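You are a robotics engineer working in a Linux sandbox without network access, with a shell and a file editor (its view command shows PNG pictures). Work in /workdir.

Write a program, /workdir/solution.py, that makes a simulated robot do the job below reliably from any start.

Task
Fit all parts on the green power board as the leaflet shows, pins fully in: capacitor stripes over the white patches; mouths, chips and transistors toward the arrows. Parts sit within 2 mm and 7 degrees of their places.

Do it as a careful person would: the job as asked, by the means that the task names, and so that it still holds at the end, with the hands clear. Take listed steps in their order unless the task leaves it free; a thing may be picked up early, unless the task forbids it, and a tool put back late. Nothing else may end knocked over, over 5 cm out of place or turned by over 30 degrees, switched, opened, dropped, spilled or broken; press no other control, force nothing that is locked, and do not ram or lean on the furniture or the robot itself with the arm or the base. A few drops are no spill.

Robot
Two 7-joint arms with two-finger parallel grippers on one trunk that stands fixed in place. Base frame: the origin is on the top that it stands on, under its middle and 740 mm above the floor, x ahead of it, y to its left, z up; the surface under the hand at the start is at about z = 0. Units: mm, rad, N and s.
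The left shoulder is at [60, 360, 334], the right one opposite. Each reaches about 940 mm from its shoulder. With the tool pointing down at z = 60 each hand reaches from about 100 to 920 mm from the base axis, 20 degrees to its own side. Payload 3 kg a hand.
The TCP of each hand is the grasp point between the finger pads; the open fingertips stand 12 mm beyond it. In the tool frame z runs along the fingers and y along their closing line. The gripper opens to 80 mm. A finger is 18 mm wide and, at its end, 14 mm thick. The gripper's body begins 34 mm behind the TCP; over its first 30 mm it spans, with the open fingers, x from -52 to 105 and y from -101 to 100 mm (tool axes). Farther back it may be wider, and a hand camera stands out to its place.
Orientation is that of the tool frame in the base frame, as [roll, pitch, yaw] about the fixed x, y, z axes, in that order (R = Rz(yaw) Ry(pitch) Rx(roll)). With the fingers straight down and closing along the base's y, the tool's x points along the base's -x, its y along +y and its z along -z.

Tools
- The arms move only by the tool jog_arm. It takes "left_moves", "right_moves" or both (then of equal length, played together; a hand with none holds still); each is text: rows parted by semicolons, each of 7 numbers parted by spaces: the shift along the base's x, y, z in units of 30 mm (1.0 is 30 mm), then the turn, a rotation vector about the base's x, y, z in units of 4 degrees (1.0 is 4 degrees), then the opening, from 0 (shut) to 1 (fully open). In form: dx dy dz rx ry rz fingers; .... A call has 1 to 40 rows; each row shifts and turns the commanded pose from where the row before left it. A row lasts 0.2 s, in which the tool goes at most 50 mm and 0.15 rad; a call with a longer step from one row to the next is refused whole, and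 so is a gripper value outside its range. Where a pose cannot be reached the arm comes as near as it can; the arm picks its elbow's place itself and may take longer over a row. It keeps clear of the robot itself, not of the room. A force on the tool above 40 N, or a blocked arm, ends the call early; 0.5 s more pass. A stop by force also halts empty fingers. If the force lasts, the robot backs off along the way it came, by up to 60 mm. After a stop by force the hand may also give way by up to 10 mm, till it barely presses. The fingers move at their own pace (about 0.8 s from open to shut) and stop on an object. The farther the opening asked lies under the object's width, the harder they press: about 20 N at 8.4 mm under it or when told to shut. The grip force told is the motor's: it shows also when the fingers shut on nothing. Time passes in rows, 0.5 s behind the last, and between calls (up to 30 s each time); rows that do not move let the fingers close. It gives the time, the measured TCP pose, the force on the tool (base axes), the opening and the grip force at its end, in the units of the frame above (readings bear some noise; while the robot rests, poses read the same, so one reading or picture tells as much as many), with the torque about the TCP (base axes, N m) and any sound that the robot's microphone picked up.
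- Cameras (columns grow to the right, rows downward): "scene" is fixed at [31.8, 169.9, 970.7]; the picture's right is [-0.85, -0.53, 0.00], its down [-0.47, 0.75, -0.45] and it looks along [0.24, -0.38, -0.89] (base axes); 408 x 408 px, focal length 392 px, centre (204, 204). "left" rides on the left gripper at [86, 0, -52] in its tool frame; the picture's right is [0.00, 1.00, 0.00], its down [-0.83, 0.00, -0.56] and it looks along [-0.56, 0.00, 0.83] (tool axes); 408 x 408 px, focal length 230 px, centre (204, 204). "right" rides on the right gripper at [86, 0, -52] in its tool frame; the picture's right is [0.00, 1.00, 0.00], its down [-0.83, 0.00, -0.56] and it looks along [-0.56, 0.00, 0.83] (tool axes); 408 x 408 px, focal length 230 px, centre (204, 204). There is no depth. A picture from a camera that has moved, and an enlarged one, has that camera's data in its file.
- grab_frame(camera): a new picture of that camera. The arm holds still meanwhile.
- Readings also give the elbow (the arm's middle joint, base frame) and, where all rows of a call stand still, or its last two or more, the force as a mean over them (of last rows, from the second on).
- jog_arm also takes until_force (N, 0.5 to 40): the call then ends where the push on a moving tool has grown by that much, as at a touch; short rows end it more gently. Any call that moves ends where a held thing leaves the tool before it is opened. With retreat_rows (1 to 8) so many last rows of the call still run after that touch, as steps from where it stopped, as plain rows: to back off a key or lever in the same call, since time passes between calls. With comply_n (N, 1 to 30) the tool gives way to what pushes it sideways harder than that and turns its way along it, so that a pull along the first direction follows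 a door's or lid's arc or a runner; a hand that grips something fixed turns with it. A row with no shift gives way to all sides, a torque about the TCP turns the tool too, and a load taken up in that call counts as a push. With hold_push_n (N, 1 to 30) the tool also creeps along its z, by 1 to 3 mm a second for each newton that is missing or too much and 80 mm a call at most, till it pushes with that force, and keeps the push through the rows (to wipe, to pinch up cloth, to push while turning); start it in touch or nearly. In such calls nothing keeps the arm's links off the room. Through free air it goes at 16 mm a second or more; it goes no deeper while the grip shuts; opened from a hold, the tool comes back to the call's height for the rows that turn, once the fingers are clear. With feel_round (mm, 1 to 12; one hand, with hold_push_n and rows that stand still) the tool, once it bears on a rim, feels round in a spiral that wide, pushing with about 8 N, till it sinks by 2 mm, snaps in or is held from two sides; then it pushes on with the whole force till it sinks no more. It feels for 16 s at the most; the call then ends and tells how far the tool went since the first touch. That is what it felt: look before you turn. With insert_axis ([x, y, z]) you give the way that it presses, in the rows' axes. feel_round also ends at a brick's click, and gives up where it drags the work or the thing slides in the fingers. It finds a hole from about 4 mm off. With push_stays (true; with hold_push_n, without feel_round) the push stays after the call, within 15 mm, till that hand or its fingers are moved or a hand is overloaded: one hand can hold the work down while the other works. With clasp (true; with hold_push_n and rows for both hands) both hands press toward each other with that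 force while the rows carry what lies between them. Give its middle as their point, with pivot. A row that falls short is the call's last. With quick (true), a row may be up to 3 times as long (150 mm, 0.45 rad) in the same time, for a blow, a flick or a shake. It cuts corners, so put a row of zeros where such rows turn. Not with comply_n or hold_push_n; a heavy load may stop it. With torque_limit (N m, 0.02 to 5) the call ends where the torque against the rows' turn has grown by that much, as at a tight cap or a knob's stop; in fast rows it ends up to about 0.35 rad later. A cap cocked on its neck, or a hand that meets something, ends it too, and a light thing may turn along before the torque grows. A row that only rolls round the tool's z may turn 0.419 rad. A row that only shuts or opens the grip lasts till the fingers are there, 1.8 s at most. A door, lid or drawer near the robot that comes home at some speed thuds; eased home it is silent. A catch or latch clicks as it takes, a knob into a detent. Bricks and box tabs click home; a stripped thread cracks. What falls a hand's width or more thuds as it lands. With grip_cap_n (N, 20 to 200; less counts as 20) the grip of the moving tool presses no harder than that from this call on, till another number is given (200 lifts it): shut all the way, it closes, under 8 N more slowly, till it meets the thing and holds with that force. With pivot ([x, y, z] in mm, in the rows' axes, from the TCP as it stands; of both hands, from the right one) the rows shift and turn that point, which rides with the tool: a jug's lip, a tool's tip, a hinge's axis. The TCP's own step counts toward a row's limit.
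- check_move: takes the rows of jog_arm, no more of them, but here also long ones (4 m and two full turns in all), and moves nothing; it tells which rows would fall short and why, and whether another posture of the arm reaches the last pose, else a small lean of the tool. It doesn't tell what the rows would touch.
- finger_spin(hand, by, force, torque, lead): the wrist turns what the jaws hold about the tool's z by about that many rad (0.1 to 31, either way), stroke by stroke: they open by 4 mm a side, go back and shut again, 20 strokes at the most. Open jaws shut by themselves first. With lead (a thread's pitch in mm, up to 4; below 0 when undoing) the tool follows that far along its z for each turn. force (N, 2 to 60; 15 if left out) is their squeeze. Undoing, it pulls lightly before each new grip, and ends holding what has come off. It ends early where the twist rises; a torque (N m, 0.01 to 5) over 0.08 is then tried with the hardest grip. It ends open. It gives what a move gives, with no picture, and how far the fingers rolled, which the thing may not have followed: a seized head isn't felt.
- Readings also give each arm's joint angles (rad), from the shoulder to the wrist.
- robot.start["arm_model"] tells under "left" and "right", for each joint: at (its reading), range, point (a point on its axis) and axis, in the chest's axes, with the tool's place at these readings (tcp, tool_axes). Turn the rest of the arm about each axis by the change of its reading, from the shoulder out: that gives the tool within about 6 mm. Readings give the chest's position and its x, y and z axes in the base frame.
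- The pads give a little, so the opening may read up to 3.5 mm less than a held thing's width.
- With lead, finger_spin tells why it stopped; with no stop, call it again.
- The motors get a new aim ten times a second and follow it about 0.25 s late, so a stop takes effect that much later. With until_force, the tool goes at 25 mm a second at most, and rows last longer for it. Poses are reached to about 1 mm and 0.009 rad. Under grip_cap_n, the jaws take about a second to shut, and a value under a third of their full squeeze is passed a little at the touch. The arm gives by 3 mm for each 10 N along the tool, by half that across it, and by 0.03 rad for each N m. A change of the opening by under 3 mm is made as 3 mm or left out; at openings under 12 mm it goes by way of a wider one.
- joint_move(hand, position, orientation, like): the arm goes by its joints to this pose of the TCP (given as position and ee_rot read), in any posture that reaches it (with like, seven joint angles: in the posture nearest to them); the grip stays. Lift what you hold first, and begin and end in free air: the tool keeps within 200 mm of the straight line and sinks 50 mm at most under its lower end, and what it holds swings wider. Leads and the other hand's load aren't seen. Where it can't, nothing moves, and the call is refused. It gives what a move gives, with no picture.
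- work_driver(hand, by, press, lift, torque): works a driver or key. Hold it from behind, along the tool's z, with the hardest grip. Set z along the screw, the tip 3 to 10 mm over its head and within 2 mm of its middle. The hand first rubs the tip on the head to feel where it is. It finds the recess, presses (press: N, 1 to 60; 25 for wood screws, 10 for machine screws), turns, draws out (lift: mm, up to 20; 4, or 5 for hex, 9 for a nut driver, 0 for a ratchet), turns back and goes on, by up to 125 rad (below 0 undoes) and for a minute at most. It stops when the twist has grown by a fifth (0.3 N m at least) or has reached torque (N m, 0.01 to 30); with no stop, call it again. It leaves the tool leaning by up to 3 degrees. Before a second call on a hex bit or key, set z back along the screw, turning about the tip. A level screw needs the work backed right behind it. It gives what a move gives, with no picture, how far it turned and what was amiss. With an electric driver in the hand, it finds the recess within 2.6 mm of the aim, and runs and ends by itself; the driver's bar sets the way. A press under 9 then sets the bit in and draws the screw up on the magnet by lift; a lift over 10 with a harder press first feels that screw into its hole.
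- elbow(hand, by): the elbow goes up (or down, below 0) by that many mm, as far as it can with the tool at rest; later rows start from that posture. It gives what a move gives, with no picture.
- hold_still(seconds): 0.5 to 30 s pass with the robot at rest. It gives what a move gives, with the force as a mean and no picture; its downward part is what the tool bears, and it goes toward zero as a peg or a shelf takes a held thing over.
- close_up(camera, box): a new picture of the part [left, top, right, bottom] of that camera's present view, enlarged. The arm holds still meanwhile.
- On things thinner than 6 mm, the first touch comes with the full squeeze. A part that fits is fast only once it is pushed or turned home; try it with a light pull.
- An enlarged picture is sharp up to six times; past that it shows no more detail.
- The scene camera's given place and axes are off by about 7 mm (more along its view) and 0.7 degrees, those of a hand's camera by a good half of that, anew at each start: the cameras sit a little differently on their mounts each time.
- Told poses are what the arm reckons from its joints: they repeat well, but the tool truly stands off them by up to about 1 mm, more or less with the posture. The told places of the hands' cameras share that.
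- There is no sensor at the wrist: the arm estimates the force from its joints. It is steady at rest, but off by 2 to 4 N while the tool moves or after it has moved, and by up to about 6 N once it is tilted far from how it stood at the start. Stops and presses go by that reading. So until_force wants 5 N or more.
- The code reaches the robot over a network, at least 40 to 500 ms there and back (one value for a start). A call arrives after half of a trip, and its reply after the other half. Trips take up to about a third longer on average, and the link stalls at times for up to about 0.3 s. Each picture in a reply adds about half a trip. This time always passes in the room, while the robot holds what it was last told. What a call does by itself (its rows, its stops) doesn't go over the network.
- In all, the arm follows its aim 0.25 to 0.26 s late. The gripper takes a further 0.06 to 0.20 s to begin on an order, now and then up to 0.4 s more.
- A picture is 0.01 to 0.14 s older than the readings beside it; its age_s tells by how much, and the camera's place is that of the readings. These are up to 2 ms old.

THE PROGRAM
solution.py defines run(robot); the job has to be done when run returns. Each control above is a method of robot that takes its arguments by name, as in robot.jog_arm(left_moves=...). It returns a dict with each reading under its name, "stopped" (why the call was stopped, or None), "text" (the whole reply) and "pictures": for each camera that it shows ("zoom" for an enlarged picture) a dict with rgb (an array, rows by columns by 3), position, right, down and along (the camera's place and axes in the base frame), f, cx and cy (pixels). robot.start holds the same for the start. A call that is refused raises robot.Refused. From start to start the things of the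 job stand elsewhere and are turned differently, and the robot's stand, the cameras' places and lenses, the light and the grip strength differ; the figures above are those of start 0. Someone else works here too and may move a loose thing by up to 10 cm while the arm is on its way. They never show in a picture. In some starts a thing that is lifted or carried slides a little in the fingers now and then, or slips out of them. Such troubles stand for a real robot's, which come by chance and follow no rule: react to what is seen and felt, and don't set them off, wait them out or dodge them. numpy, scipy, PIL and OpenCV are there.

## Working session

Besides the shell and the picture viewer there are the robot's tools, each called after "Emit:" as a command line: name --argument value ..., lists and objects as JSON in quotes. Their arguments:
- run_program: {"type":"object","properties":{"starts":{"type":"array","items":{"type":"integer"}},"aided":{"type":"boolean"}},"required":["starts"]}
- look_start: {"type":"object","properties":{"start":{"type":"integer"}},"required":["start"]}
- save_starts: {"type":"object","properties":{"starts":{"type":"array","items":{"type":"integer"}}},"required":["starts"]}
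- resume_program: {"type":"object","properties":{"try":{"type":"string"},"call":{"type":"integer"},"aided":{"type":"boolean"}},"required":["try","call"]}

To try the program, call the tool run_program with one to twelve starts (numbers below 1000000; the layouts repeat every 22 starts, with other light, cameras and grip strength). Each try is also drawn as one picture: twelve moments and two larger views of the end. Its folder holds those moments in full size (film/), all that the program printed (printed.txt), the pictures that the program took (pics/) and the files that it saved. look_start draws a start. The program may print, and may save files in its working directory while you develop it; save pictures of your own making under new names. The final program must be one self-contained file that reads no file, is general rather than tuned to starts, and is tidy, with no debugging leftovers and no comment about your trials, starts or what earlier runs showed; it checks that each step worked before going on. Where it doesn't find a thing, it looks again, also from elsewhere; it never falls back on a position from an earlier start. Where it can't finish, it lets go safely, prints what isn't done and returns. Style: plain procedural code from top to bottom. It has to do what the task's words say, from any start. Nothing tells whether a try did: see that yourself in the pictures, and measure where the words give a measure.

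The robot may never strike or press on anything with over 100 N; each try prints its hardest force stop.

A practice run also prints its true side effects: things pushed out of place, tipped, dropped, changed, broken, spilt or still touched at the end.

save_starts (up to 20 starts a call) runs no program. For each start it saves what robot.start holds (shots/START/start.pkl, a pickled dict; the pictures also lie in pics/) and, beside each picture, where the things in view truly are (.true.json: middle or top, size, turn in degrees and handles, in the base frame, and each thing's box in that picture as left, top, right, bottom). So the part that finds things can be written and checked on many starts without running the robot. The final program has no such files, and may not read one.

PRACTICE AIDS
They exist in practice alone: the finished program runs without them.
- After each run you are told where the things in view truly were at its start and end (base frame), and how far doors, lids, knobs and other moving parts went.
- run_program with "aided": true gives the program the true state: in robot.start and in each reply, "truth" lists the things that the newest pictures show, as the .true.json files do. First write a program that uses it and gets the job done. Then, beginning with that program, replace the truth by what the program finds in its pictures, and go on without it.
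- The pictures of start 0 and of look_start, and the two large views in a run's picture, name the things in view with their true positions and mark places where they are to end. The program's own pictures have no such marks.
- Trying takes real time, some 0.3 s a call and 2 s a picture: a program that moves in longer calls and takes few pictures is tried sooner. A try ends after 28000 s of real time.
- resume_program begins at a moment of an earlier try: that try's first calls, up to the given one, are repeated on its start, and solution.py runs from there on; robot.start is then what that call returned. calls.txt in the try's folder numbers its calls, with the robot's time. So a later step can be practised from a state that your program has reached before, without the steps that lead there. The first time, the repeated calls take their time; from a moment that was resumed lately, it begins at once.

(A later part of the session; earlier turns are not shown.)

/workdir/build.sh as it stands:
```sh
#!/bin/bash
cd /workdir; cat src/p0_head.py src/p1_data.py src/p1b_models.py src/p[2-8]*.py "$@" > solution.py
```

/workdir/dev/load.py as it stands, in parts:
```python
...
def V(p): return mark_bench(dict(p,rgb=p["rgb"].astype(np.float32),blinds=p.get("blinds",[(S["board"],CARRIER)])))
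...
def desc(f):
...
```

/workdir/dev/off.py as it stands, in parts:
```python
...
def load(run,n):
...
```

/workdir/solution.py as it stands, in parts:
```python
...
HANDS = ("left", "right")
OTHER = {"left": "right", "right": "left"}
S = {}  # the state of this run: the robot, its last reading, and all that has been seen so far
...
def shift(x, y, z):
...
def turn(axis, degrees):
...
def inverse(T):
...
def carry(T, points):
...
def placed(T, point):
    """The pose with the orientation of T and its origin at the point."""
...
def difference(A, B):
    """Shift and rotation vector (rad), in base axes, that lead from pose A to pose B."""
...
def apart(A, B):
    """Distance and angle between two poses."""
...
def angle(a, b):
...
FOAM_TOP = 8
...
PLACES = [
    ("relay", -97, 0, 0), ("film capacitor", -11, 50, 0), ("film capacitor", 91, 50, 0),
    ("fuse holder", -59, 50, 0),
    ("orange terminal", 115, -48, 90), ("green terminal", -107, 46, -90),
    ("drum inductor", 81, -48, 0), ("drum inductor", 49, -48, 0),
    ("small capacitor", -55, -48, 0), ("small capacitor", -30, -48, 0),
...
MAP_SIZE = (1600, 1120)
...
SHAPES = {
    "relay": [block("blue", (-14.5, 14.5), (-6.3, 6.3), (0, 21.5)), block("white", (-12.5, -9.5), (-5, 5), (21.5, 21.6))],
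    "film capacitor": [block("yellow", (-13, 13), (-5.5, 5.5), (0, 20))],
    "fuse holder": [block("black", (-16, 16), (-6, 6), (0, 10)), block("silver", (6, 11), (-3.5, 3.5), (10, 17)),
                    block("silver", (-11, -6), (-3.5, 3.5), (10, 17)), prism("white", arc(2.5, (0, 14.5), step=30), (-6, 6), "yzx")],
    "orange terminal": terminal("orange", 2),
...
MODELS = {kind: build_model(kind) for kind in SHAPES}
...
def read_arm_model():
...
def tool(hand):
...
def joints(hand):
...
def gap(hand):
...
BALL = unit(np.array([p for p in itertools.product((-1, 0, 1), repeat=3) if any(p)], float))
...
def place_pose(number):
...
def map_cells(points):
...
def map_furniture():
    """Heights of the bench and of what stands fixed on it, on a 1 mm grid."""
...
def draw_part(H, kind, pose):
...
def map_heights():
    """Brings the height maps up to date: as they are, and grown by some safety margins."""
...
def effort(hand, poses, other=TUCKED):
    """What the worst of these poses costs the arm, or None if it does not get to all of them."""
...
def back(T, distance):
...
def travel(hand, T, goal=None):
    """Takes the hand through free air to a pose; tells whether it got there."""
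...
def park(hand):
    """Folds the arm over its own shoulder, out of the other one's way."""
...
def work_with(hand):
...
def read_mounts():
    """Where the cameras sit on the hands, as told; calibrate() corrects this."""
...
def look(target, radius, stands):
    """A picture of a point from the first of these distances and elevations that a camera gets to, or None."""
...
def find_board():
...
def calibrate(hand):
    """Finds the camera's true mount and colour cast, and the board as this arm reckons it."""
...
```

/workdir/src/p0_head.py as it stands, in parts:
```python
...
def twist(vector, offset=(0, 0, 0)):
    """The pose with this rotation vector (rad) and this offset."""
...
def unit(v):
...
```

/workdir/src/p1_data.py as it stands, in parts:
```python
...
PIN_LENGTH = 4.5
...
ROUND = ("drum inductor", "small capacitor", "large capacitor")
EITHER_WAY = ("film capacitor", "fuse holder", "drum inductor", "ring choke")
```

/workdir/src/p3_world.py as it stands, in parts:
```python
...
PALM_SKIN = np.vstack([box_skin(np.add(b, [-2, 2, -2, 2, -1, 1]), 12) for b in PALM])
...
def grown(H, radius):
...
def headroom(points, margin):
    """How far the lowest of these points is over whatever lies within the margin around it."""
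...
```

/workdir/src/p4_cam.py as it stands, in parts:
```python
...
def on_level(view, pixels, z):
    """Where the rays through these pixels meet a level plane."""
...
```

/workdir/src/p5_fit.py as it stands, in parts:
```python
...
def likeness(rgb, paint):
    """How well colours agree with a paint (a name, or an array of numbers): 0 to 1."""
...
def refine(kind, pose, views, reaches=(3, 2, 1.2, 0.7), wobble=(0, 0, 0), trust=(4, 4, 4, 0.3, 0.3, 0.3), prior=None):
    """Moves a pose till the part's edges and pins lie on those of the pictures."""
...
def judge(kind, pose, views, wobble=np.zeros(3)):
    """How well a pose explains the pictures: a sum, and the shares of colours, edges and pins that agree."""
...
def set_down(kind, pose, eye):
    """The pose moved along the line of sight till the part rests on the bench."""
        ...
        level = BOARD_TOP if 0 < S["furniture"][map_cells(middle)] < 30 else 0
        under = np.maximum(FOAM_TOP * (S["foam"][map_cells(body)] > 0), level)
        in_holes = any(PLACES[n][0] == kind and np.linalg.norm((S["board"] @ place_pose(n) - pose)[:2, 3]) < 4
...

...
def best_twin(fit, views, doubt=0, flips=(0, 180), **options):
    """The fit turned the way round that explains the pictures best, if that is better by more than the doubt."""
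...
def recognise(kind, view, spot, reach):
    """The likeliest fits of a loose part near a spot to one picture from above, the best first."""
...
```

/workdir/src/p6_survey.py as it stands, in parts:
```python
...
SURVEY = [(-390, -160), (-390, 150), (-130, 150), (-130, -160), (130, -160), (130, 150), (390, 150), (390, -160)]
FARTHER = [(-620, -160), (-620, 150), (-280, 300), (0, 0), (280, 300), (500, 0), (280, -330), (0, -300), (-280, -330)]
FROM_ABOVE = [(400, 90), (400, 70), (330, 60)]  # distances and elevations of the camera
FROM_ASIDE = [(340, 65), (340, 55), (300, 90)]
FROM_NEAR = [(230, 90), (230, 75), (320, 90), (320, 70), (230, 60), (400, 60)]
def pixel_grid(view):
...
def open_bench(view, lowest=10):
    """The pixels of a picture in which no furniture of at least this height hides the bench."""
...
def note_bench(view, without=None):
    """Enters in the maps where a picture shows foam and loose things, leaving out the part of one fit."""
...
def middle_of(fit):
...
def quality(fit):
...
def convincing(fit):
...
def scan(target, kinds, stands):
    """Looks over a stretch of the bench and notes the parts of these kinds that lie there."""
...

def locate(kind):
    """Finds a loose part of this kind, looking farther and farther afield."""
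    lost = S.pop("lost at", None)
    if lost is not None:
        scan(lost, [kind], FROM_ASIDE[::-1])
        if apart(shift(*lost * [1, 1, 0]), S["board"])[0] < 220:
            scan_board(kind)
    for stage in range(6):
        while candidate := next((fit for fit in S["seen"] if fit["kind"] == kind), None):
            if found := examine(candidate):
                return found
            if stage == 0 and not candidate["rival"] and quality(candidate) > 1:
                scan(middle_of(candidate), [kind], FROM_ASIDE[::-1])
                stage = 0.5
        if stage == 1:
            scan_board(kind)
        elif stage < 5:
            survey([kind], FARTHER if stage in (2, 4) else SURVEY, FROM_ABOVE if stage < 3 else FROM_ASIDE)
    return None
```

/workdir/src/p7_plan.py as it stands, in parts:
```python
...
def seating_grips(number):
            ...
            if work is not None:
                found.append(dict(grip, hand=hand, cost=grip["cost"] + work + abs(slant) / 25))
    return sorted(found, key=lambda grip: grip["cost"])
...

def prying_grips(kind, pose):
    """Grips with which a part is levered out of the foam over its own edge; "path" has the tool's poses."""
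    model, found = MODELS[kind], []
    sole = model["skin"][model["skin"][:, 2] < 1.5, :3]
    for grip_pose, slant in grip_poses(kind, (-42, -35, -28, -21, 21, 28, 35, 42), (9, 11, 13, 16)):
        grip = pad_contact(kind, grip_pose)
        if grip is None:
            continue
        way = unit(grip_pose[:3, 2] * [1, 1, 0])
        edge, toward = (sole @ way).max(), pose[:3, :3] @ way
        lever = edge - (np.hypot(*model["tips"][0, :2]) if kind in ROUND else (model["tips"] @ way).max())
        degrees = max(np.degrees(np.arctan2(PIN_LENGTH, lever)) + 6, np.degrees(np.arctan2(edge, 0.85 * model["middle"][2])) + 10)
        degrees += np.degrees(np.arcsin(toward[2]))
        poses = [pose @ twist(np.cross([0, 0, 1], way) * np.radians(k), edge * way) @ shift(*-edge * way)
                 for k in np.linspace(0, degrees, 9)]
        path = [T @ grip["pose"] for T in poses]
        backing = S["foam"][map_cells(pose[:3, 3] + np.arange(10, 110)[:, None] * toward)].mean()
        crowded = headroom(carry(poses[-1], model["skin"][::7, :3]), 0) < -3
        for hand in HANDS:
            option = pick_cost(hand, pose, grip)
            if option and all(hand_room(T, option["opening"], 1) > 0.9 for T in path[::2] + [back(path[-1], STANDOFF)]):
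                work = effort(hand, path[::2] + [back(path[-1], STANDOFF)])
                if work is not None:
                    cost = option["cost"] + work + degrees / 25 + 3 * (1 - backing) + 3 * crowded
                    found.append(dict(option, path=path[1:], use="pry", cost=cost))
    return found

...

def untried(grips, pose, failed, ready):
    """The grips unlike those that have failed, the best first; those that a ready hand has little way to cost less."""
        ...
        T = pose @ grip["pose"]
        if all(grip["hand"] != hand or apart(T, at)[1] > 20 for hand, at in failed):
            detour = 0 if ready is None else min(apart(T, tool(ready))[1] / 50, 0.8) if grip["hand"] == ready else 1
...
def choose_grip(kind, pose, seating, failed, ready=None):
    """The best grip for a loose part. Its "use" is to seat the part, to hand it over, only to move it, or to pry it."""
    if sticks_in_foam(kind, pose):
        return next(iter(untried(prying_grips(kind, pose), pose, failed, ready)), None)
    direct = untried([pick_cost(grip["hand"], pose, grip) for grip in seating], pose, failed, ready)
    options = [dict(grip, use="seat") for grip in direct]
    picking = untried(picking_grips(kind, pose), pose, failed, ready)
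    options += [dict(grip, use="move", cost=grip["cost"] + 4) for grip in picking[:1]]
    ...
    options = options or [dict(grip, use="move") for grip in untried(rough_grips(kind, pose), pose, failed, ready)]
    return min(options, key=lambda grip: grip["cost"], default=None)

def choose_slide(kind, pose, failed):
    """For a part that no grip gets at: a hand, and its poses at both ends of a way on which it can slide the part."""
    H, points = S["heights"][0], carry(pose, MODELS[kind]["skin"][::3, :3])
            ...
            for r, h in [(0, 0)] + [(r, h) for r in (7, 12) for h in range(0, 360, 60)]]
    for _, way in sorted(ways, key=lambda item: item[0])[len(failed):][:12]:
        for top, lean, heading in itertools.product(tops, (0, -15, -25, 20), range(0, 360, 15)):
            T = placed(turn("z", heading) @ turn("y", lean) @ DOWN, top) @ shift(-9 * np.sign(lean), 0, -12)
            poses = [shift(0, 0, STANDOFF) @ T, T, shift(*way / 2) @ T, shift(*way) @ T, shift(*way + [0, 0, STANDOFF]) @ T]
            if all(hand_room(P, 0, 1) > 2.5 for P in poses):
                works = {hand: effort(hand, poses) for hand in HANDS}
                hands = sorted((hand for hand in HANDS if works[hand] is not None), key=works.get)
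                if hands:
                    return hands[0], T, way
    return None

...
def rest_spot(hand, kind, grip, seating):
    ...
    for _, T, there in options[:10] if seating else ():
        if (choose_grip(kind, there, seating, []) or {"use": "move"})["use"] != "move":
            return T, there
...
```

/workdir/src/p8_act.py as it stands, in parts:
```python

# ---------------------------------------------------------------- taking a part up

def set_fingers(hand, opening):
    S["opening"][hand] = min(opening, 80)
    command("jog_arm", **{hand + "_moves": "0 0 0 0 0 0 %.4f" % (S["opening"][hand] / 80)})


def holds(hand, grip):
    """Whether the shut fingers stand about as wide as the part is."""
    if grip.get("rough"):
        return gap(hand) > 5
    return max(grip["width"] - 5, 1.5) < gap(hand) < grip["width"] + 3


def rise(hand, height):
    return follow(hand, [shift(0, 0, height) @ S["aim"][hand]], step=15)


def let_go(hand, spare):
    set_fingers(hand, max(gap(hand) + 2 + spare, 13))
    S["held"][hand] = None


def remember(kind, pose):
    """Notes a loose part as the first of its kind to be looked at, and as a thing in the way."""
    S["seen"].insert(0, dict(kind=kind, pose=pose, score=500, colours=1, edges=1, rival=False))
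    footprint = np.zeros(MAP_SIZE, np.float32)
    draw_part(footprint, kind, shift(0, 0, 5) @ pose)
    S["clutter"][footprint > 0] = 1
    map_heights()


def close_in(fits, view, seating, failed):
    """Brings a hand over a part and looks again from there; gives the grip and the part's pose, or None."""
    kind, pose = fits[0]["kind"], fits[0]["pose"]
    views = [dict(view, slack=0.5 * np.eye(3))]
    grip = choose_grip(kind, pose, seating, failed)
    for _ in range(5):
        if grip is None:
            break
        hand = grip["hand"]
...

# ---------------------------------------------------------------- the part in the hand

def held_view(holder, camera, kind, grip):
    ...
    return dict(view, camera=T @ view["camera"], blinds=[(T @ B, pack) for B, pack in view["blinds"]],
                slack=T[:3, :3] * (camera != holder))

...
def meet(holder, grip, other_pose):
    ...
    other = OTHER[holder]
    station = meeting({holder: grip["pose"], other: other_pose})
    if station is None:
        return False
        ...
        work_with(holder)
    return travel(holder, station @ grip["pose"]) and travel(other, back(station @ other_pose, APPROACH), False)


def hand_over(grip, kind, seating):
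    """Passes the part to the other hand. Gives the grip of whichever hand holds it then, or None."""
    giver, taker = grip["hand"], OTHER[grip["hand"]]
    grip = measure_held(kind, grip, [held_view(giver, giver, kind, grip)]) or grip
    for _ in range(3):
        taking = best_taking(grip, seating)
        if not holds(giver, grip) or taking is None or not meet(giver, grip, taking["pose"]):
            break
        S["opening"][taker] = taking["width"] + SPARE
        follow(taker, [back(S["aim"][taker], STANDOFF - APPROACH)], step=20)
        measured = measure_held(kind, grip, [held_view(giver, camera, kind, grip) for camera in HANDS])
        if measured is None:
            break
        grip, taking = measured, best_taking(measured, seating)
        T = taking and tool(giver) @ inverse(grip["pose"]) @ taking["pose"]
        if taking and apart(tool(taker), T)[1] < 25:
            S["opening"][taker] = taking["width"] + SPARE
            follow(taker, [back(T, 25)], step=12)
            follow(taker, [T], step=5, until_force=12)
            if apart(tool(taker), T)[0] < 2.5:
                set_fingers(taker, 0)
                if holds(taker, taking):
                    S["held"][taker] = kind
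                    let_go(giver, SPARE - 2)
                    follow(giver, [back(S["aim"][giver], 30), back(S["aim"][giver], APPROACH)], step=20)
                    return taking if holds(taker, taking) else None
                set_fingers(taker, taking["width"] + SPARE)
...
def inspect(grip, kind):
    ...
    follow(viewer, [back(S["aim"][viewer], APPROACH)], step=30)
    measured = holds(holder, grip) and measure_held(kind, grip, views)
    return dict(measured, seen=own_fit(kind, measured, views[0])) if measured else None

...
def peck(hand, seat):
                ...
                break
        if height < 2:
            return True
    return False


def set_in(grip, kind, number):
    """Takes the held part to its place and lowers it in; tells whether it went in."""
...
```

```bash
cd /workdir && cat > dev/sub.py <<'E'
def sub(path, *pairs):
    s=open('/workdir/'+path).read()
    for a,b in pairs:
        assert s.count(a)==1,(path,a,s.count(a))
        s=s.replace(a,b)
    open('/workdir/'+path,'w').write(s)
def redef(path,name,text):
    import re
    s=open('/workdir/'+path).read(); i=s.index('def %s('%name); m=re.search(r'\n\n\n|\n*\Z',s[i:]); 
    t=text.strip('\n'); j=i+m.start()
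    open('/workdir/'+path,'w').write(s[:i]+t+s[j:] if t else (s[:i]+s[j:].lstrip('\n')).rstrip('\n')+'\n')
E
python3 - <<'E'
exec(open('/workdir/dev/sub.py').read())
redef('src/p6_survey.py','locate','''
def locate(kind):
    """Finds a loose part of this kind, looking farther and farther afield."""
    lost = S.pop("lost at", None)
    if lost is not None:
        scan(lost, [kind], FROM_ASIDE[::-1])
        if np.linalg.norm((lost - S["board"][:3, 3])[:2]) < 220:
            scan_board(kind)
    for stage in range(7):
        missed = []
        while candidate := next((fit for fit in S["seen"] if fit["kind"] == kind), None):
            if found := examine(candidate):
                return found
            missed.append(middle_of(candidate))
        if stage == 0 and missed:
            scan(missed[0], [kind], FROM_ASIDE[::-1])
        elif stage == 2:
            scan_board(kind)
        elif 0 < stage < 6:
            survey([kind], FARTHER if stage in (3, 5) else SURVEY, FROM_ABOVE if stage < 4 else FROM_ASIDE)
    return None
''')
sub('src/p5_fit.py',('''        under = np.maximum(FOAM_TOP * (S["foam"][map_cells(body)] > 0), level)''',
'''        under = np.maximum(FOAM_TOP * S["foam"][map_cells(body[:, None] + 2 * BALL[::2])].min(1), level)'''))
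sub('src/p7_plan.py',
 ('found.append(dict(grip, hand=hand, cost=grip["cost"] + work + abs(slant) / 25))','found.append(dict(grip, hand=hand, use="seat", cost=grip["cost"] + work + abs(slant) / 25))'),
 ('''def untried(grips, pose, failed, ready):''','''def has_failed(hand, T, failed):
    return any(hand == other and apart(T, at)[0] < 25 and apart(T, at)[1] < 20 for other, at in failed)


def untried(grips, pose, failed, ready):'''),
 ('''        if all(grip["hand"] != hand or apart(T, at)[1] > 20 for hand, at in failed):''','''        if not has_failed(grip["hand"], T, failed):'''),
 ('''    direct = untried([pick_cost(grip["hand"], pose, grip) for grip in seating], pose, failed, ready)
    options = [dict(grip, use="seat") for grip in direct]
''','''    options = untried([pick_cost(grip["hand"], pose, grip) for grip in seating], pose, failed, ready)
'''),
 ('''    return min(options, key=lambda grip: grip["cost"], default=None)''','''    return min(options, key=lambda grip: grip["cost"]) if options else choose_slide(kind, pose, failed)'''),
 ('''Its "use" is to seat the part, to hand it over, only to move it, or to pry it."""''','''Its "use" is "seat", "hand over", "move", "pry" or "slide"."""'''),
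 ('''    """For a part that no grip gets at: a hand, and its poses at both ends of a way on which it can slide the part."""''',
  '''    """For a part that no grip gets at: where shut fingers can press on it, and the way on which they draw it out."""'''),
 ('''    for _, way in sorted(ways, key=lambda item: item[0])[len(failed):][:12]:
        for top, lean, heading in itertools.product(tops, (0, -15, -25, 20), range(0, 360, 15)):''',
  '''    tries = sum(np.linalg.norm(at[:3, 3] - middle) < 35 for _, at in failed)
    for _, way in sorted(ways, key=lambda item: item[0])[tries:][:12]:
        for top, lean, heading in itertools.product(tops, (0, -15, -25, 20, 40), range(0, 360, 15)):'''),
 ('''            poses = [shift(0, 0, STANDOFF) @ T, T, shift(*way / 2) @ T, shift(*way) @ T, shift(*way + [0, 0, STANDOFF]) @ T]
            if all(hand_room(P, 0, 1) > 2.5 for P in poses):
                works = {hand: effort(hand, poses) for hand in HANDS}
                hands = sorted((hand for hand in HANDS if works[hand] is not None), key=works.get)
                if hands:
                    return hands[0], T, way
''','''            poses = [back(T, STANDOFF), T, shift(*way / 2) @ T, shift(*way) @ T, lifted(shift(*way) @ T)]
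            if all(hand_room(P, 0, 3) > 3.5 for P in poses):
                works = {hand: effort(hand, poses) for hand in HANDS if not has_failed(hand, T, failed)}
                hands = sorted((hand for hand in works if works[hand] is not None), key=works.get)
                if hands:
                    return dict(pose=inverse(pose) @ T, hand=hands[0], use="slide", way=way, width=0, opening=0, cost=9)
'''),
 ('''        if (choose_grip(kind, there, seating, []) or {"use": "move"})["use"] != "move":''','''        if (choose_grip(kind, there, seating, []) or {}).get("use") in ("seat", "hand over"):'''))

s=open('/workdir/src/p8_act.py').read()
held=s[s.index('# ---------------------------------------------------------------- the part in the hand'):s.index('def set_in(')]
open('/workdir/src/p8_act.py','w').write('''
# ---------------------------------------------------------------- taking a part up

def set_fingers(hand, opening):
    S["opening"][hand] = min(opening, 80)
    command("jog_arm", **{hand + "_moves": "0 0 0 0 0 0 %.4f" % (S["opening"][hand] / 80)})


def holds(hand, grip):
    """Whether the shut fingers stand about as wide as the part is."""
    if grip.get("rough"):
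        return gap(hand) > 5
    return max(grip["width"] - 5, 0.7) < gap(hand) < max(grip["width"] + 3, 8)


def let_go(hand, spare):
    S["held"][hand] = None
    set_fingers(hand, max(gap(hand) + 2 + spare, 13))


def remember(kind, pose, first=True):
    """Notes a loose part, as the first or last of its kind to be looked at, and as a thing in the way."""
    rank = 0 if first else sum(not fit["rival"] and quality(fit) > 1 for fit in S["seen"])
    S["seen"].insert(rank, dict(kind=kind, pose=pose, score=500, colours=1, edges=1, rival=False))
    footprint = np.zeros(MAP_SIZE, np.float32)
    draw_part(footprint, kind, shift(0, 0, 5) @ pose)
    S["clutter"][(footprint > 0) & (S["furniture"] == 0)] = 1
    map_heights()


def look_again(hand, fits, far):
    """The part's fit to a picture from far and a new one by the hand over it, or None if it is gone."""
    kind = fits[0]["kind"]
    views = [dict(far, slack=np.eye(3)), photograph(hand, middle_of(fits[0]), 36)]
    fit = best_twin(max((refine(kind, fit["pose"], views) for fit in fits), key=merit), views, 5)
    grounded = set_down(kind, fit["pose"], views[1]["camera"][:3, 3])
    if abs(grounded[2, 3] - fit["pose"][2, 3]) < 5:
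        fit = refine(kind, grounded, views, (2, 1.2, 0.7), fit["wobble"], (4, 4, 0.15, 0.3, 0.3, 0.3))
    near = judge(kind, fit["pose"], views[1:])
    return fit if near["edges"] + 0.25 * near["colours"] > 0.27 else None


def close_in(fits, view, seating, failed):
    """Brings a hand over a part and looks again from there; gives the grip, or None, and the part's pose."""
    kind, pose, ready, looks = fits[0]["kind"], fits[0]["pose"], None, 0
    for _ in range(9):
        grip = choose_grip(kind, pose, seating, failed, ready)
        if grip is None:
            break
        hand, T = grip["hand"], back(pose @ grip["pose"], STANDOFF)
        near = hand == ready and (apart(tool(hand), T)[1] < 35 or looks > 2)
        work_with(hand)
        if not travel(hand, T):
            failed.append((hand, pose @ grip["pose"]))
            continue
        set_fingers(hand, grip["opening"])
        if near:
            return grip, pose
        fits = [look_again(hand, fits, view)]
        if fits[0] is None:
            if looks_differ(kind, pose):
                failed.append((hand, pose @ grip["pose"]))
            break
        pose, ready, looks = fits[0]["pose"], hand, looks + 1
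    return None, pose


def looks_differ(kind, pose):
    """Counts a close look that didn't show a part here; tells whether that has happened before."""
    S["unseen"].append(pose)
    return sum(apart(pose, other)[0] < 8 for other in S["unseen"]) > 1


def take_hold(grip, kind, pose):
    """Moves in from the standoff and shuts the fingers; tells whether they hold the part."""
    hand, T = grip["hand"], pose @ grip["pose"]
    follow(hand, [T], step=5, until_force=12)
    if apart(tool(hand), T)[0] < 2.5:
        set_fingers(hand, 0)
        if holds(hand, grip):
            S["held"][hand] = kind
            return True
        set_fingers(hand, grip["opening"])
    follow(hand, [back(T, STANDOFF)], step=15)
    return False


def pry(grip, pose):
    """Levers the held part out of the foam and lets it tip on its side; gives its new pose."""
    hand = grip["hand"]
    follow(hand, grip["path"], step=0.8)
    pose = tool(hand) @ inverse(grip["pose"])
    let_go(hand, grip["opening"] - grip["width"] - 1)
    follow(hand, [back(S["aim"][hand], STANDOFF)], step=12)
    return pose


def slide(grip, pose):
    """Presses lightly on a part with the shut fingers and draws it out of a tight spot; gives its new pose."""
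    hand, T = grip["hand"], pose @ grip["pose"]
    follow(hand, [back(T, 6)], step=10, until_force=15)
    follow(hand, [shift(0, 0, -3) @ T], step=1, until_force=9)
    start = tool(hand)
    follow(hand, [shift(*grip["way"]) @ S["aim"][hand]], step=4, until_force=20)
    pose = shift(*(tool(hand) - start)[:2, 3], 0) @ pose
    follow(hand, [shift(0, 0, 8) @ S["aim"][hand], lifted(S["aim"][hand])], step=12)
    return pose


def fetch(fits, view, seating, failed):
    """Takes up a part and gives the grip; or else tries to make it easier to take up, and gives None."""
    kind = fits[0]["kind"]
    grip, pose = close_in(fits, view, seating, failed)
    if grip is None:
        remember(kind, pose, first=False)
        return None
    hand, T = grip["hand"], pose @ grip["pose"]
    if grip["use"] == "slide":
        pose = slide(grip, pose)
    elif take_hold(grip, kind, pose):
        if grip["use"] == "pry":
            pose = pry(grip, pose)
        else:
            follow(hand, [shift(0, 0, 6) @ T, lifted(T)], step=12)
            if S["held"][hand]:
                return grip
            del S["lost at"]
    failed.append((hand, T))
    remember(kind, pose)
    return None


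def put_down(grip, kind, seating):
    """Leaves the held part on free ground or, if there is no way to any, on what is under it."""
    hand = grip["hand"]
    work_with(hand)
    for wish in (seating, None):
        T, pose = rest_spot(hand, kind, grip, wish) or (None, None)
        if T is not None and travel(hand, shift(0, 0, STANDOFF) @ T):
            follow(hand, [shift(0, 0, 12) @ T], step=12, until_force=12)
            break
        park(hand)
    else:
        T = placed(S["aim"][hand], [*S["aim"][hand][:2, 3], 15])
    if S["held"][hand]:
        follow(hand, [shift(0, 0, 0.3) @ T], step=2, until_force=7)
        pose = tool(hand) @ inverse(grip["pose"])
        let_go(hand, SPARE)
        follow(hand, [back(S["aim"][hand], STANDOFF)], step=15)
        remember(kind, pose)


'''+held+'''def has_slipped(grip, kind, distance, degrees):
    """Whether the hand's own camera shows the part otherwise than when it was measured."""
    hand = grip["hand"]
    if not S["held"][hand] or abs(gap(hand) - grip["gap"]) > 1:
        return True
    now = own_fit(kind, grip, held_view(hand, hand, kind, grip))
    moved, turned = apart(grip["seen"]["pose"], now["pose"])
    return moved > distance or turned > degrees or now["edges"] < 0.5 * grip["seen"]["edges"]


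def set_in(grip, kind, number):
    """Takes the held part to its place and lowers it in; tells whether it went in."""
    hand = grip["hand"]
    work_with(hand)
    seat = sight_place(hand, number, grip) @ grip["pose"]
    if not S["held"][hand] or not travel(hand, shift(0, 0, HOVER) @ seat) or has_slipped(grip, kind, 0.8, 2.5):
        return False
    done = follow(hand, [shift(0, 0, 14) @ seat], step=8, until_force=12) and peck(hand, seat) and not has_slipped(grip, kind, 2, 7)
    if done:
        let_go(hand, RELEASE - 1)
    follow(hand, [shift(0, 0, HOVER + 6 + seat[2, 3] - S["aim"][hand][2, 3]) @ S["aim"][hand]], step=12)
    return done


def seatable(grip, number):
    """The measured grip, or the same on the part turned round where that is as good, if it can seat the part."""
    for degrees in (0, 180) if PLACES[number][0] in EITHER_WAY else (0,):
        flip = turn("z", degrees)
        turned = dict(grip, pose=flip @ grip["pose"], seen=dict(grip["seen"], pose=grip["seen"]["pose"] @ flip))
        if seat_effort(grip["hand"], number, turned) is not None:
            return turned
    return None


def deliver(grip, number, seating):
    """Sets a held part into its place and gives the hand that did it; or else puts the part down and gives None."""
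    kind = PLACES[number][0]
    if grip["use"] == "hand over":
        grip = hand_over(grip, kind, seating)
    for _ in range(4 if grip["use"] == "seat" else 0):
        measured = S["held"][grip["hand"]] and inspect(grip, kind)
        if not measured:
            break
        grip = seatable(measured, number)
        if grip is None:
            grip = measured
            break
        if set_in(grip, kind, number):
            return grip["hand"]
    if S["held"][grip["hand"]]:
        put_down(grip, kind, seating)
    return None


# ---------------------------------------------------------------- the job

def sits(number, view):
    """Whether a picture shows the part fully down in its place and the right way round."""
    kind, board = PLACES[number][0], S["board of"][view["hand"]]
    place = board @ place_pose(number)
    others = [(board @ place_pose(n), MODELS[PLACES[n][0]]["pack"]) for n in S["fitted"] if n != number]
    view = dict(view, blinds=view["blinds"] + [(T, pack) for T, pack in others if apart(T, place)[0] < 75])
    fit = refine(kind, place, [view], trust=(0.15, 0.15, 3, 0.03, 0.03, 0.03))
    turned = judge(kind, fit["pose"] @ turn("z", 180), [view])
    moved, tilted = apart(fit["pose"], place)
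    return convincing(fit) and moved < 2 and tilted < 6 and turned["score"] < fit["score"] + 10


def confirm(number, hand=None):
    """Whether a part sits in its place, as the hand over it or a camera from one of several sides shows."""
    middle = carry(S["board"] @ place_pose(number), MODELS[PLACES[number][0]]["middle"])
    if hand and sits(number, photograph(hand, middle, 36)):
        return True
    for stand in ((150, 65), (170, 90), (190, 50)):
        view = look(middle, 36, [stand] + FROM_NEAR)
        if view and sits(number, view):
            return True
    return False


def fit_part(number):
    """Finds a part for this place and fits it, starting over where a step goes wrong."""
    kind, failed, seating = PLACES[number][0], [], seating_grips(number)
    for _ in range(16 if seating else 0):
        found = locate(kind)
        if found is None:
            break
        grip = fetch(*found, seating, failed)
        hand = grip and deliver(grip, number, seating)
        if hand:
            S["fitted"].append(number)
            map_heights()
            if confirm(number, hand):
                return True
            S["fitted"].remove(number)
            S["lost at"] = (S["board"] @ place_pose(number))[:3, 3]
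            remember(kind, S["board"] @ place_pose(number))
    return False


def prepare(robot):
    """Finds the board, learns the cameras' mounts and looks over the bench."""
    S.update({"robot": robot, "reading": robot.start, "working": "right", "fitted": [], "seen": [], "unseen": []})
    S.update(held={hand: None for hand in HANDS}, aim={hand: tool(hand) for hand in HANDS},
             opening={hand: gap(hand) for hand in HANDS})
    read_arm_model()
    read_mounts()
    for hand in HANDS:
        park(hand)
    if not find_board():
        return False
    S["board of"] = {hand: S["board"] for hand in HANDS}
    map_furniture()
    map_heights()
    for hand in HANDS[::-1]:
        calibrate(hand)
    S["board"] = S["board of"]["right"]
    map_furniture()
    map_heights()
    survey(list(SHAPES), SURVEY, FROM_ABOVE)
    return True
''')
redef('src/p8_act.py','hand_over','''
def hand_over(grip, kind, seating):
    """Passes the part to the other hand. Gives the grip of whichever hand had it last."""
    giver, taker = grip["hand"], OTHER[grip["hand"]]
    taking = best_taking(grip, seating)
    for _ in range(4):
        if taking is None or not meet(giver, grip, taking["pose"]):
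            break
        S["opening"][taker] = taking["width"] + SPARE
        follow(taker, [back(S["aim"][taker], STANDOFF - APPROACH)], step=20)
        measured = measure_held(kind, grip, [held_view(giver, camera, kind, grip) for camera in HANDS])
        if measured:
            grip, pose = measured, tool(giver) @ inverse(measured["pose"])
            taking = best_taking(grip, seating, inverse(pose) @ tool(taker))
            if taking and apart(tool(taker), pose @ taking["pose"])[1] < 30:
                S["opening"][taker] = taking["width"] + SPARE
                follow(taker, [back(pose @ taking["pose"], 25)], step=12)
                if take_hold(dict(taking, opening=taking["width"] + SPARE), kind, pose):
                    let_go(giver, SPARE - 2)
                    follow(giver, [back(S["aim"][giver], 30), back(S["aim"][giver], APPROACH)], step=20)
                    return taking
        follow(taker, [back(S["aim"][taker], APPROACH - STANDOFF)], step=20)
        if not measured:
            break
    return grip
''')
sub('src/p8_act.py',
 ('''    return travel(holder, station @ grip["pose"]) and travel(other, back(station @ other_pose, APPROACH), False)''',
  '''    return travel(holder, station @ grip["pose"]) and S["held"][holder] and travel(other, back(station @ other_pose, APPROACH))'''),
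 ('''    station = meeting({holder: grip["pose"], other: other_pose})
''','''    station = meeting({holder: grip["pose"], other: other_pose}) if S["held"][holder] else None
'''),
 ('''slack=T[:3, :3] * (camera != holder))''','''slack=T[:3, :3] * (camera != holder), up=T[:3, 2])'''),
 ('''    measured = holds(holder, grip) and measure_held(kind, grip, views)
    return dict(measured, seen=own_fit(kind, measured, views[0])) if measured else None''',
  '''    measured = S["held"][holder] and measure_held(kind, grip, views)
    return dict(measured, seen=own_fit(kind, measured, views[0]), gap=gap(holder)) if measured else None'''),
 ('''        if height < 2:
            return True
''','''        if height < 2 or not S["held"][hand]:
            return height < 2
'''))
E
cat > dev/dbg.py <<'E'

import time as _t, pickle as _pk, collections as _co, traceback as _tb, re as _re, zlib as _z
np.set_printoptions(precision=2,suppress=True,linewidth=160)
_T=_co.defaultdict(lambda:[0,0.]); _LOG=open('log.txt','w'); _PF=open('pics.pkl','wb'); _EF=open('ev.pkl','wb'); _D=[0]; _NP=[0]; _CNT=_co.Counter()
_NAMES={'blue relay':'relay','yellow film capacitor':'film capacitor','large transformer':'transformer','red control card':'control card'}
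def log(*a): print('%4d %4.0f'%(S.get('calls',0),S['reading']['t']),' '*_D[0],*a,file=_LOG,flush=True)
_command=command
def command(name,**k):
    t=_t.time(); held=dict(S['held'])
    try: r=_command(name,**k); S['calls']=S.get('calls',0)+1
    except S['robot'].Refused as e:
        log('REFUSED',name,k.get('hand'),np.round(k.get('position',0)),str(e)[:70]); raise
    finally: _T[name][0]+=1; _T[name][1]+=_t.time()-t
    if r.get('truth') is not None: S['truth']=r['truth']
    if r.get('stopped') and 'as much as was asked' not in r['stopped']:
        log('STOP',name,S.get('tag'),r['stopped'][:110],tool('left')[:3,3].round(),tool('right')[:3,3].round()); _CNT['STOP']+=1
    if held!=S['held']: log('LOST',S.get('tag'),held,S['lost at'].round()); _CNT['LOST']+=1
    m=_re.search(r'[^.\n]*(thud|sound|click|crack)[^.\n]*',r.get('text',''))
    if m: log('SOUND',m.group(0)[:120]); _CNT['SOUND']+=1
    return r
_photograph=photograph
def photograph(hand,target,radius):
    v=_photograph(hand,target,radius); v['n']=_NP[0]; _NP[0]+=1
    d={k:x for k,x in v.items() if k not in('bare','pads')}
    _pk.dump(dict(d,rgb=cv2.imencode('.png',v['rgb'].round().astype(np.uint8))[1],truth=S.get('truth'),target=np.array(target),tag=S.get('tag'),call=S['calls'],joints={h:joints(h) for h in HANDS},tools={h:tool(h) for h in HANDS},gaps={h:gap(h) for h in HANDS},fitted=list(S['fitted'])),_PF); _PF.flush(); return v
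def _slim(x):
    if isinstance(x,dict): return {k:_slim(v) for k,v in x.items() if k not in('rgb','bare','pads')}
    if isinstance(x,(list,tuple)): return [_slim(v) for v in x[:6]]
    return x
def _true(kind,p):
    c=[(np.linalg.norm(np.array(x['centre'])[:2]-p[:2]),i) for i,x in enumerate(S.get('truth') or []) if _NAMES.get(x['name'],x['name'])==kind and 'centre' in x]
    return (min(c)[0],S['truth'][min(c)[1]]) if c else (None,None)
def _say(x):
    if isinstance(x,dict) and 'score' in x:
        return '<%s %s t%.0f s%.0f c%.2f e%.2f p%.2f>'%(x['kind'][:7],' '.join('%.0f'%v for v in middle_of(x)),angle(x['pose'][:3,2],[0,0,1]),x['score'],x['colours'],x['edges'],x.get('pins',0))
    if isinstance(x,dict) and 'width' in x: return '{%s %s w%.0f%s c%.1f %s sl%.0f cl%.0f}'%(x.get('hand')[0],x.get('use','B')+'R'*bool(x.get('rough')),x['width'],'+%.0f'%(x['opening']-x['width']) if 'opening' in x else '',x['cost'],' '.join('%.1f'%v for v in x['pose'][:3,3]),angle(x['pose'][:3,2],[0,0,-1]),np.degrees(np.arctan2(-x['pose'][0,1],x['pose'][1,1])))
    if isinstance(x,dict) and 'camera' in x: return 'pic%d'%x['n']
    if isinstance(x,np.ndarray): return '('+' '.join('%.0f'%v for v in (x[:3,3] if x.shape==(4,4) else x.ravel()))+')'
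    if isinstance(x,(list,tuple)): return '['+' '.join(_say(v) for v in x[:3])+']' if len(x)<5 and not(x and isinstance(x[0],dict) and 'score' in x[0]) else '[%d %s]'%(len(x),_say(x[0]))
    return str(x)
def _wrap(name,args=(),tag=False,only=None,extra=None):
    f=globals()[name]
    def g(*a,**k):
        old=S.get('tag'); t=_t.process_time(); c=S.get('calls',0); n=_NP[0]
        if tag: S['tag']=name
        _D[0]+=1
        try: r=f(*a,**k)
        finally: _D[0]-=1; S['tag']=old
        if only is None or only(r):
            _CNT[name]+=1
            log(name,*[_say(a[i]) for i in args],'->',_say(r),extra(a,r) if extra else '','p%d-%d'%(n,_NP[0]-1) if _NP[0]>n else '','cpu%.0f'%(_t.process_time()-t) if _t.process_time()-t>8 else '')
            _pk.dump((name,_slim(a),_slim(r),c,S.get('calls',0),list(S['fitted']),n,_NP[0]),_EF); _EF.flush()
        return r
    globals()[name]=g
def _vs(f):
    d,x=_true(f['kind'],middle_of(f))
    return '' if d is None else 'T:d%.0f dz%.0f t%d'%(d,carry(f['pose'],MODELS[f['kind']]['middle']-[0,0,2.2])[2]-x['centre'][2],x.get('tilt',-1))
_gaps=lambda a,r:'g%.1f/%.1f'%(gap('left'),gap('right'))
_wrap('examine',(0,),True,extra=lambda a,r:_vs(r[0][0]) if r else _vs(a[0]))
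_wrap('look_again',(),True,extra=lambda a,r:_vs(r or a[1][0]))
for _n,_a in (('take_hold',()),('pry',()),('hand_over',()),('inspect',())): _wrap(_n,_a,True,extra=_gaps)
for _n,_a in (('survey',()),('scan',(0,)),('scan_board',()),('slide',(1,)),('put_down',()),('set_in',(2,)),('sight_place',()),('peck',()),('calibrate',(0,)),('has_slipped',())): _wrap(_n,_a,True)
for _n,_a in (('measure_held',(2,)),('own_fit',()),('seating_grips',(0,)),('sits',(0,1))): _wrap(_n,_a)
_wrap('choose_grip',(),only=lambda r:_D[0]<2 and S.get('tag')!='put_down')
for _n,_a in (('travel',(0,1)),('meet',(0,)),('meeting',()),('rest_spot',()),('seatable',()),('look',(0,)),('park',(0,)),('convincing',())): _wrap(_n,_a,only=lambda r,_n=_n:(r is None or r is False or r is np.False_) and _n!='convincing')
_follow=follow
def follow(hand,poses,step=42.,**o):
    r=_follow(hand,poses,step,**o)
    if S.get('tag') in('slide','pry') or not r: log('follow',hand[0],r,o.get('until_force',''),'off',difference(poses[-1],tool(hand))[:3].round(1),'F',S['reading'][hand+'_wrist_force'],'' if r or S['reading']['stopped'] else ' '.join(_re.findall(r'[^.\n]*(?:short|would meet|reach)[^.\n]*',S['reading']['text']))[:140])
    return r
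def _verdict(n):
    kind=PLACES[n][0]; P=S['board']@place_pose(n); d,x=_true(kind,P[:3,3])
    if d is None or d>20: return None,'?'
    m=180 if kind in EITHER_WAY else 360; e=(x['yaw']-np.degrees(np.arctan2(P[1,0],P[0,0]))+m/2)%m-m/2
    return d<3 and abs(e)<7 and x['tilt']<5 and x['foot_top_z'][0]<19.5,'d%.1f y%.0f t%d z%d'%(d,e,x['tilt'],x['foot_top_z'][0])
_confirm=confirm
def confirm(n,hand=None):
    S['tag']='confirm'; r=_confirm(n,hand); S['tag']=None; ok,text=_verdict(n); log('CONFIRM',n,r,'truth',ok,text)
    if ok is not None and ok!=r: _CNT['wrong verdict %d'%n]+=1
    return r if not TRUST_TRUTH or not S.get('truth') else (r or ok is not False) if ok is not False or r else False
def checkpoint():
    keep={k:v for k,v in S.items() if k not in('robot','reading','heights','furniture','truth')}
    open('cp%d.pkl'%S['calls'],'wb').write(_z.compress(_pk.dumps(keep),1))
_locate=locate
def locate(kind):
    checkpoint(); log('--- locate',kind); return _locate(kind)
_fit_part=fit_part
def fit_part(n):
    t=S['reading']['t']; c=_CNT.copy(); log('=====',n,PLACES[n][0]); r=_fit_part(n); d=_CNT-c
    log('RESULT',n,r,'%.0fs'%(S['reading']['t']-t),' '.join('%s%d'%(k,d[k]) for k,lim in(('examine',1),('pry',0),('slide',0),('put_down',0),('inspect',1),('peck',1),('survey',0),('LOST',0),('STOP',0),('travel',0)) if d[k]>lim)); return r
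def restore(robot,path):
    S.update(_pk.loads(_z.decompress(open(path,'rb').read()))); S.update(robot=robot,reading=robot.start); f,c=S['foam'],S['clutter']
    map_furniture(); S.update(foam=f,clutter=c); map_heights()
TRUST_TRUTH=True
E
cat > dev/e3.py <<'E'
def run(robot):
    import glob
    if robot.start['t']>1: restore(robot,glob.glob('/workdir/runs/%s/cp%d.pkl'%RESUME)[0])
    else: prepare(robot)
    try:
        for n in NUMBERS:
            if n not in S['fitted']: fit_part(n)
        S['tag']='end'
        for x,e in ((-60,90),(60,90),(-60,55),(60,55)): look(carry(S['board'],[x,0,35]),85,[(230,e)]+FROM_NEAR)
        for h in HANDS: park(h)
    except Exception: log(_tb.format_exc()); print(_tb.format_exc()[-500:])
    checkpoint(); print('missing',[n for n in NUMBERS if n not in S['fitted']],'cpu',round(_t.process_time()))
NUMBERS=list(range(19))
E
cat > dev/o.py <<'E'
import pickle,sys,glob,zlib,numpy as np,cv2
np.set_printoptions(precision=2,suppress=True,linewidth=170)
def show(im,n='a'): cv2.imwrite(f'/workdir/v/{n}.png',np.clip(im,0,255).astype(np.uint8)[...,::-1] if im.ndim==3 else np.clip(im,0,255).astype(np.uint8))
def mont(ims,cols,n='a'):
    ims=list(ims)
    while len(ims)%cols: ims.append(ims[0]*0)
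    show(np.vstack([np.hstack(ims[i:i+cols]) for i in range(0,len(ims),cols)]),n)
def stream(path):
    out=[]
    with open(path,'rb') as f:
        while True:
            try: out.append(pickle.load(f))
            except Exception: return out
class Pics(list):
    def __getitem__(s,i):
        p=list.__getitem__(s,i); return dict(p,rgb=cv2.imdecode(p['rgb'],1))
def rundir(run): return glob.glob(f'/workdir/runs/{run}')[0] if glob.glob(f'/workdir/runs/{run}') else glob.glob(f'/workdir/runs/{run}*')[0]
def cps(run): return sorted(int(f.split('/cp')[-1][:-4]) for f in glob.glob(rundir(run)+'/cp*.pkl'))
def cp(run,call=10**9): return pickle.loads(zlib.decompress(open(rundir(run)+'/cp%d.pkl'%max([c for c in cps(run) if c<=call] or cps(run)[:1]),'rb').read()))
def dump(run):
    d=rundir(run)
    if glob.glob(d+'/dump.pkl'): return pickle.load(open(d+'/dump.pkl','rb'))
    return dict(pics=Pics(stream(d+'/pics.pkl')),ev=stream(d+'/ev.pkl'))
E
cat >> dev/load.py <<'E'
def state(run,call=10**9):
    S.update(cp(run,call)); f,c=S['foam'],S['clutter']; map_furniture(); S.update(foam=f,clutter=c); map_heights()
def at(p):
    S['reading']={}
    for h in HANDS: S['reading'].update({h+'_position':p['tools'][h][:3,3],h+'_ee_rot':Rotation.from_matrix(p['tools'][h][:3,:3]).as_euler('xyz'),h+'_joint angles':p['joints'][h],h+'_finger_gap':p['gaps'][h]}); S['aim'][h]=p['tools'][h]
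E
./build.sh dev/dbg.py dev/e3.py; python3 -m pyflakes solution.py 2>/dev/null | head; cat > /tmp/a.py <<'E'
exec(open('/workdir/dev/load.py').read())
D=dump('013_start4'); S.update(D['S']); S.update(fitted=[],seen=[],aim={},held={'left':None,'right':None},opening={'left':20,'right':20}); map_furniture()
for p in D['pics'][:18]:
    if p['tag']=='scan': note_bench(V(p))
fits=recognise('relay',V(D['pics'][18]),np.array([446,174,17.]),16); note_bench(V(D['pics'][18]),fits[0]); map_heights(); at(D['pics'][18])
print(desc(fits[0]),sticks_in_foam('relay',fits[0]['pose']))
t=time.time(); seating=seating_grips(0); g=choose_grip('relay',fits[0]['pose'],seating,[]); print(time.time()-t,g['hand'],g['cost'],g['pose'],[T[:3,2] for T in g['path'][::7]])
print(free_spots()); t=time.time(); print(rest_spot(seating[0]['hand'],'relay',seating[0],seating),time.time()-t)
print(choose_slide('relay',fits[0]['pose'],[]))
E
python3 /tmp/a.py
```

```text
relay            [445.  174.1  16.4] tilt 1 sc 119 c0.67 e0.75 p0.00 TrueTraceback (most recent call last):
  File "/tmp/a.py", line 7, in <module>
    t=time.time(); seating=seating_grips(0); g=choose_grip('relay',fits[0]['pose'],seating,[]); print(time.time()-t,g['hand'],g['cost'],g['pose'],[T[:3,2] for T in g['path'][::7]])
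                                                                                                                    ~^^^^^^^^
TypeError: 'NoneType' object is not subscriptable
```

```bash
cd /workdir && cat > /tmp/b.py <<'E'
exec(open('/tmp/a.py').read().split('t=time')[0])
kind='relay';pose=fits[0]['pose']; model=MODELS[kind]; sole = model["skin"][model["skin"][:, 2] < 1.5, :3]
for grip_pose, slant in grip_poses(kind, (-49,-42, -35, -21, 21, 35, 42,49), (11,16)):
    grip=pad_contact(kind,grip_pose)
    if not grip: continue
    way = unit(grip_pose[:3, 2] * [1, 1, 0]); edge=(sole@way).max()
    T0=pose@grip['pose']; o=[pick_cost(h,pose,grip) is not None for h in HANDS]
    m=0
    for k in range(0,80,4):
        T=pose @ twist(np.cross([0, 0, 1], way) * np.radians(k), edge * way) @ shift(*-edge * way)@grip['pose']
        if hand_room(T,grip['width']+6,1)<.9 or hand_room(back(T,45),grip['width']+6,1)<.9: break
        m=k
    if m: print(way.round(),slant,grip['pose'][2,3].round(),o,m,[effort(h,[T]) is not None for h in HANDS],round(headroom(carry(T,PALM_SKIN),3)))
E
python3 /tmp/b.py
```

```text
relay            [445.  174.1  16.4] tilt 1 sc 119 c0.67 e0.75 p0.00 True
[-1.  0. -0.] 21 17.0 [True, True] 32 [True, True] -20
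[-1.  0. -0.] 21 22.0 [True, True] 32 [True, True] -26
[-1.  0. -0.] 35 21.0 [True, False] 44 [True, True] -35
[-1.  0. -0.] 42 20.0 [True, False] 48 [True, True] -23
[-1.  0. -0.] 49 20.0 [True, False] 52 [True, True] 0
[ 0.  1. -0.] -21 17.0 [True, True] 28 [True, True] -10
[ 0.  1. -0.] -21 22.0 [True, True] 28 [True, True] -17
[-1.  0. -0.] -21 17.0 [False, True] 28 [True, True] -3
[-1.  0. -0.] -21 22.0 [False, True] 32 [True, True] -26
[ 0.  1. -0.] 21 17.0 [True, True] 24 [True, True] -3
[ 0.  1. -0.] 21 22.0 [True, True] 28 [True, True] -17
[ 0.  1. -0.] 35 21.0 [False, True] 40 [True, True] -16
[ 0.  1. -0.] 42 20.0 [False, True] 48 [True, True] -40
[ 0.  1. -0.] 49 20.0 [False, True] 52 [True, True] -17
```

```bash
cd /workdir && python3 - <<'E'
exec(open('/workdir/dev/sub.py').read())
redef('src/p7_plan.py','prying_grips','''
def prying_grips(kind, pose):
    """Grips with which a part is levered out of the foam over its own edge, or at least part of the way."""
    model, found = MODELS[kind], []
    sole = model["skin"][model["skin"][:, 2] < 1.5, :3]
    for grip_pose, slant in grip_poses(kind, (-48, -42, -35, -24, -12, 0, 12, 24, 35, 42, 48), (8.5, 11, 13, 16)):
        grip = pad_contact(kind, grip_pose)
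        options = list(filter(None, [pick_cost(hand, pose, grip) for hand in HANDS])) if grip else []
        for sign in (1, -1) if options else ():
            way = sign * np.cross(grip_pose[:3, 1], [0, 0, 1])
            edge, toward = (sole @ way).max(), pose[:3, :3] @ way
            lever = edge - (np.hypot(*model["tips"][0, :2]) if kind in ROUND else (model["tips"] @ way).max())
            needed = np.arctan2(PIN_LENGTH, lever) + 0.06 + np.arcsin(toward[2])
            path = [pose @ twist(np.cross([0, 0, 1], way) * k, edge * way) @ shift(*-edge * way) @ grip["pose"]
                    for k in np.linspace(0, max(needed, 0.1), 9)[1:]]
            path = list(itertools.takewhile(
                lambda T: all(hand_room(P, options[0]["opening"], 1) > 0.9 for P in (T, back(T, STANDOFF), lifted(T))), path))
            backing = S["foam"][map_cells(pose[:3, 3] + (edge + np.arange(70)[:, None]) * toward)].mean()
            for option in options if len(path) > 3 else ():
                work = effort(option["hand"], path[::2] + [lifted(path[-1])])
                if work is not None:
                    whole = len(path) == 8 and backing > 0.2
                    cost = option["cost"] + work + 2 * needed + 3 * (1 - backing) + 5 * (not whole) - len(path) / 2
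                    found.append(dict(option, path=path, whole=whole, use="pry", cost=cost + 0.7 * (abs(slant) > 25)))
    return found
''')
redef('src/p8_act.py','pry','''
def foam_has_moved(hand):
    """Whether the hand's camera shows foam where the bench had none."""
    view = photograph(hand, carry(tool(hand) @ S["mount"][hand], [0, 0, 100]), 200)
    ground = on_level(view, pixel_grid(view), FOAM_TOP)
    ahead = carry(inverse(view["camera"]), ground)[..., 2]
    astray = (likeness(view["rgb"], "foam") > 0.5) & (view["pads"] > 0) & (grown(S["foam"], 12)[map_cells(ground)] == 0)
    return (astray & open_bench(view) & (ahead > 0) & (ahead < 350)).mean() > 0.02


def pry(grip, kind):
    """Levers the held part out of the foam and lifts it, or else lets go of it; gives the part's pose."""
    hand = grip["hand"]
    grip = dict(grip, seen=own_fit(kind, grip, held_view(hand, hand, kind, grip)), gap=gap(hand))
    follow(hand, grip["path"], step=0.8)
    T = S["aim"][hand]
    if grip["whole"] and apart(T, grip["path"][-1])[1] < 3 and not has_slipped(grip, kind, 4, 8):
        follow(hand, [shift(0, 0, 25) @ T], step=5, until_force=9)
        if S["held"][hand] and not S["reading"]["stopped"] and not foam_has_moved(hand):
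            return tool(hand) @ inverse(grip["pose"])
        follow(hand, [T], step=5, until_force=9)
    let_go(hand, grip["opening"] - grip["width"] - 1)
    follow(hand, [back(S["aim"][hand], STANDOFF)], step=12)
    return T @ inverse(grip["pose"])
''')
sub('src/p8_act.py',('''            pose = pry(grip, pose)
        else:
            follow(hand, [shift(0, 0, 6) @ T, lifted(T)], step=12)
            if S["held"][hand]:
                return grip
            del S["lost at"]
''','''            pose, grip = pry(grip, kind), dict(grip, use="seat")
        else:
            follow(hand, [shift(0, 0, 6) @ T, lifted(T)], step=12)
        if S["held"][hand]:
            return grip
        S.pop("lost at", None)
'''))
sub('dev/dbg.py',("('measure_held',(2,)),","('foam_has_moved',()),('measure_held',(2,)),"))
E
./build.sh dev/dbg.py dev/e3.py; python3 /tmp/a.py 2>&1 | cut -c1-600
```

```text
relay            [445.  174.1  16.4] tilt 1 sc 119 c0.67 e0.75 p0.00 True
1.800893783569336 left -2.1248098220599534 [[-1.  0.  0. -0.]
 [ 0.  1.  0.  0.]
 [-0.  0. -1. 19.]
 [ 0.  0.  0.  1.]] [array([ 0.05,  0.1 , -0.99]), array([ 0.3 ,  0.69, -0.66])]
[array([440.,   0.,   0.]), array([440., -80.,   0.]), array([200.,   0.,   0.]), array([ 480., -140.,    0.]), array([200., -60.,   0.]), array([500.,   0.,   0.]), array([ 440., -240.,    0.]), array([180., 120.,   0.]), array([ 200., -180.,    0.]), array([180., 180.,   0.])]
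(array([[ -1. ,  -0. ,   0. , 440. ],
       [ -0. ,   1. ,  -0. ,   0. ],
       [ -0. ,  -0. ,  -1. ,  19.5],
       [  0. ,   0. ,   0. ,   1. ]]), array([[  1. ,  -0. ,  -0. , 440. ],
       [  0. ,   1. ,   0. ,  -0. ],
       [  0. ,  -0. ,   1. ,   4.5],
       [  0. ,   0. ,   0. ,   1. ]])) 1.4309170246124268
{'pose': array([[ 0.4 , -0.92,  0.01, -0.12],
       [-0.92, -0.4 ,  0.  ,  0.97],
       [ 0.  , -0.01, -1.  , 33.5 ],
       [ 0.  ,  0.  ,  0.  ,  1.  ]]), 'hand': 'left', 'use': 'slide', 'way': array([-20.,   0.,   0.]), 'width': 0, 'opening': 0, 'cost': 9}
```

```bash
cd /workdir && echo "NUMBERS=[0,3,5]" > dev/n.py && ./build.sh dev/dbg.py dev/e3.py dev/n.py
```

```text
(no output)
```

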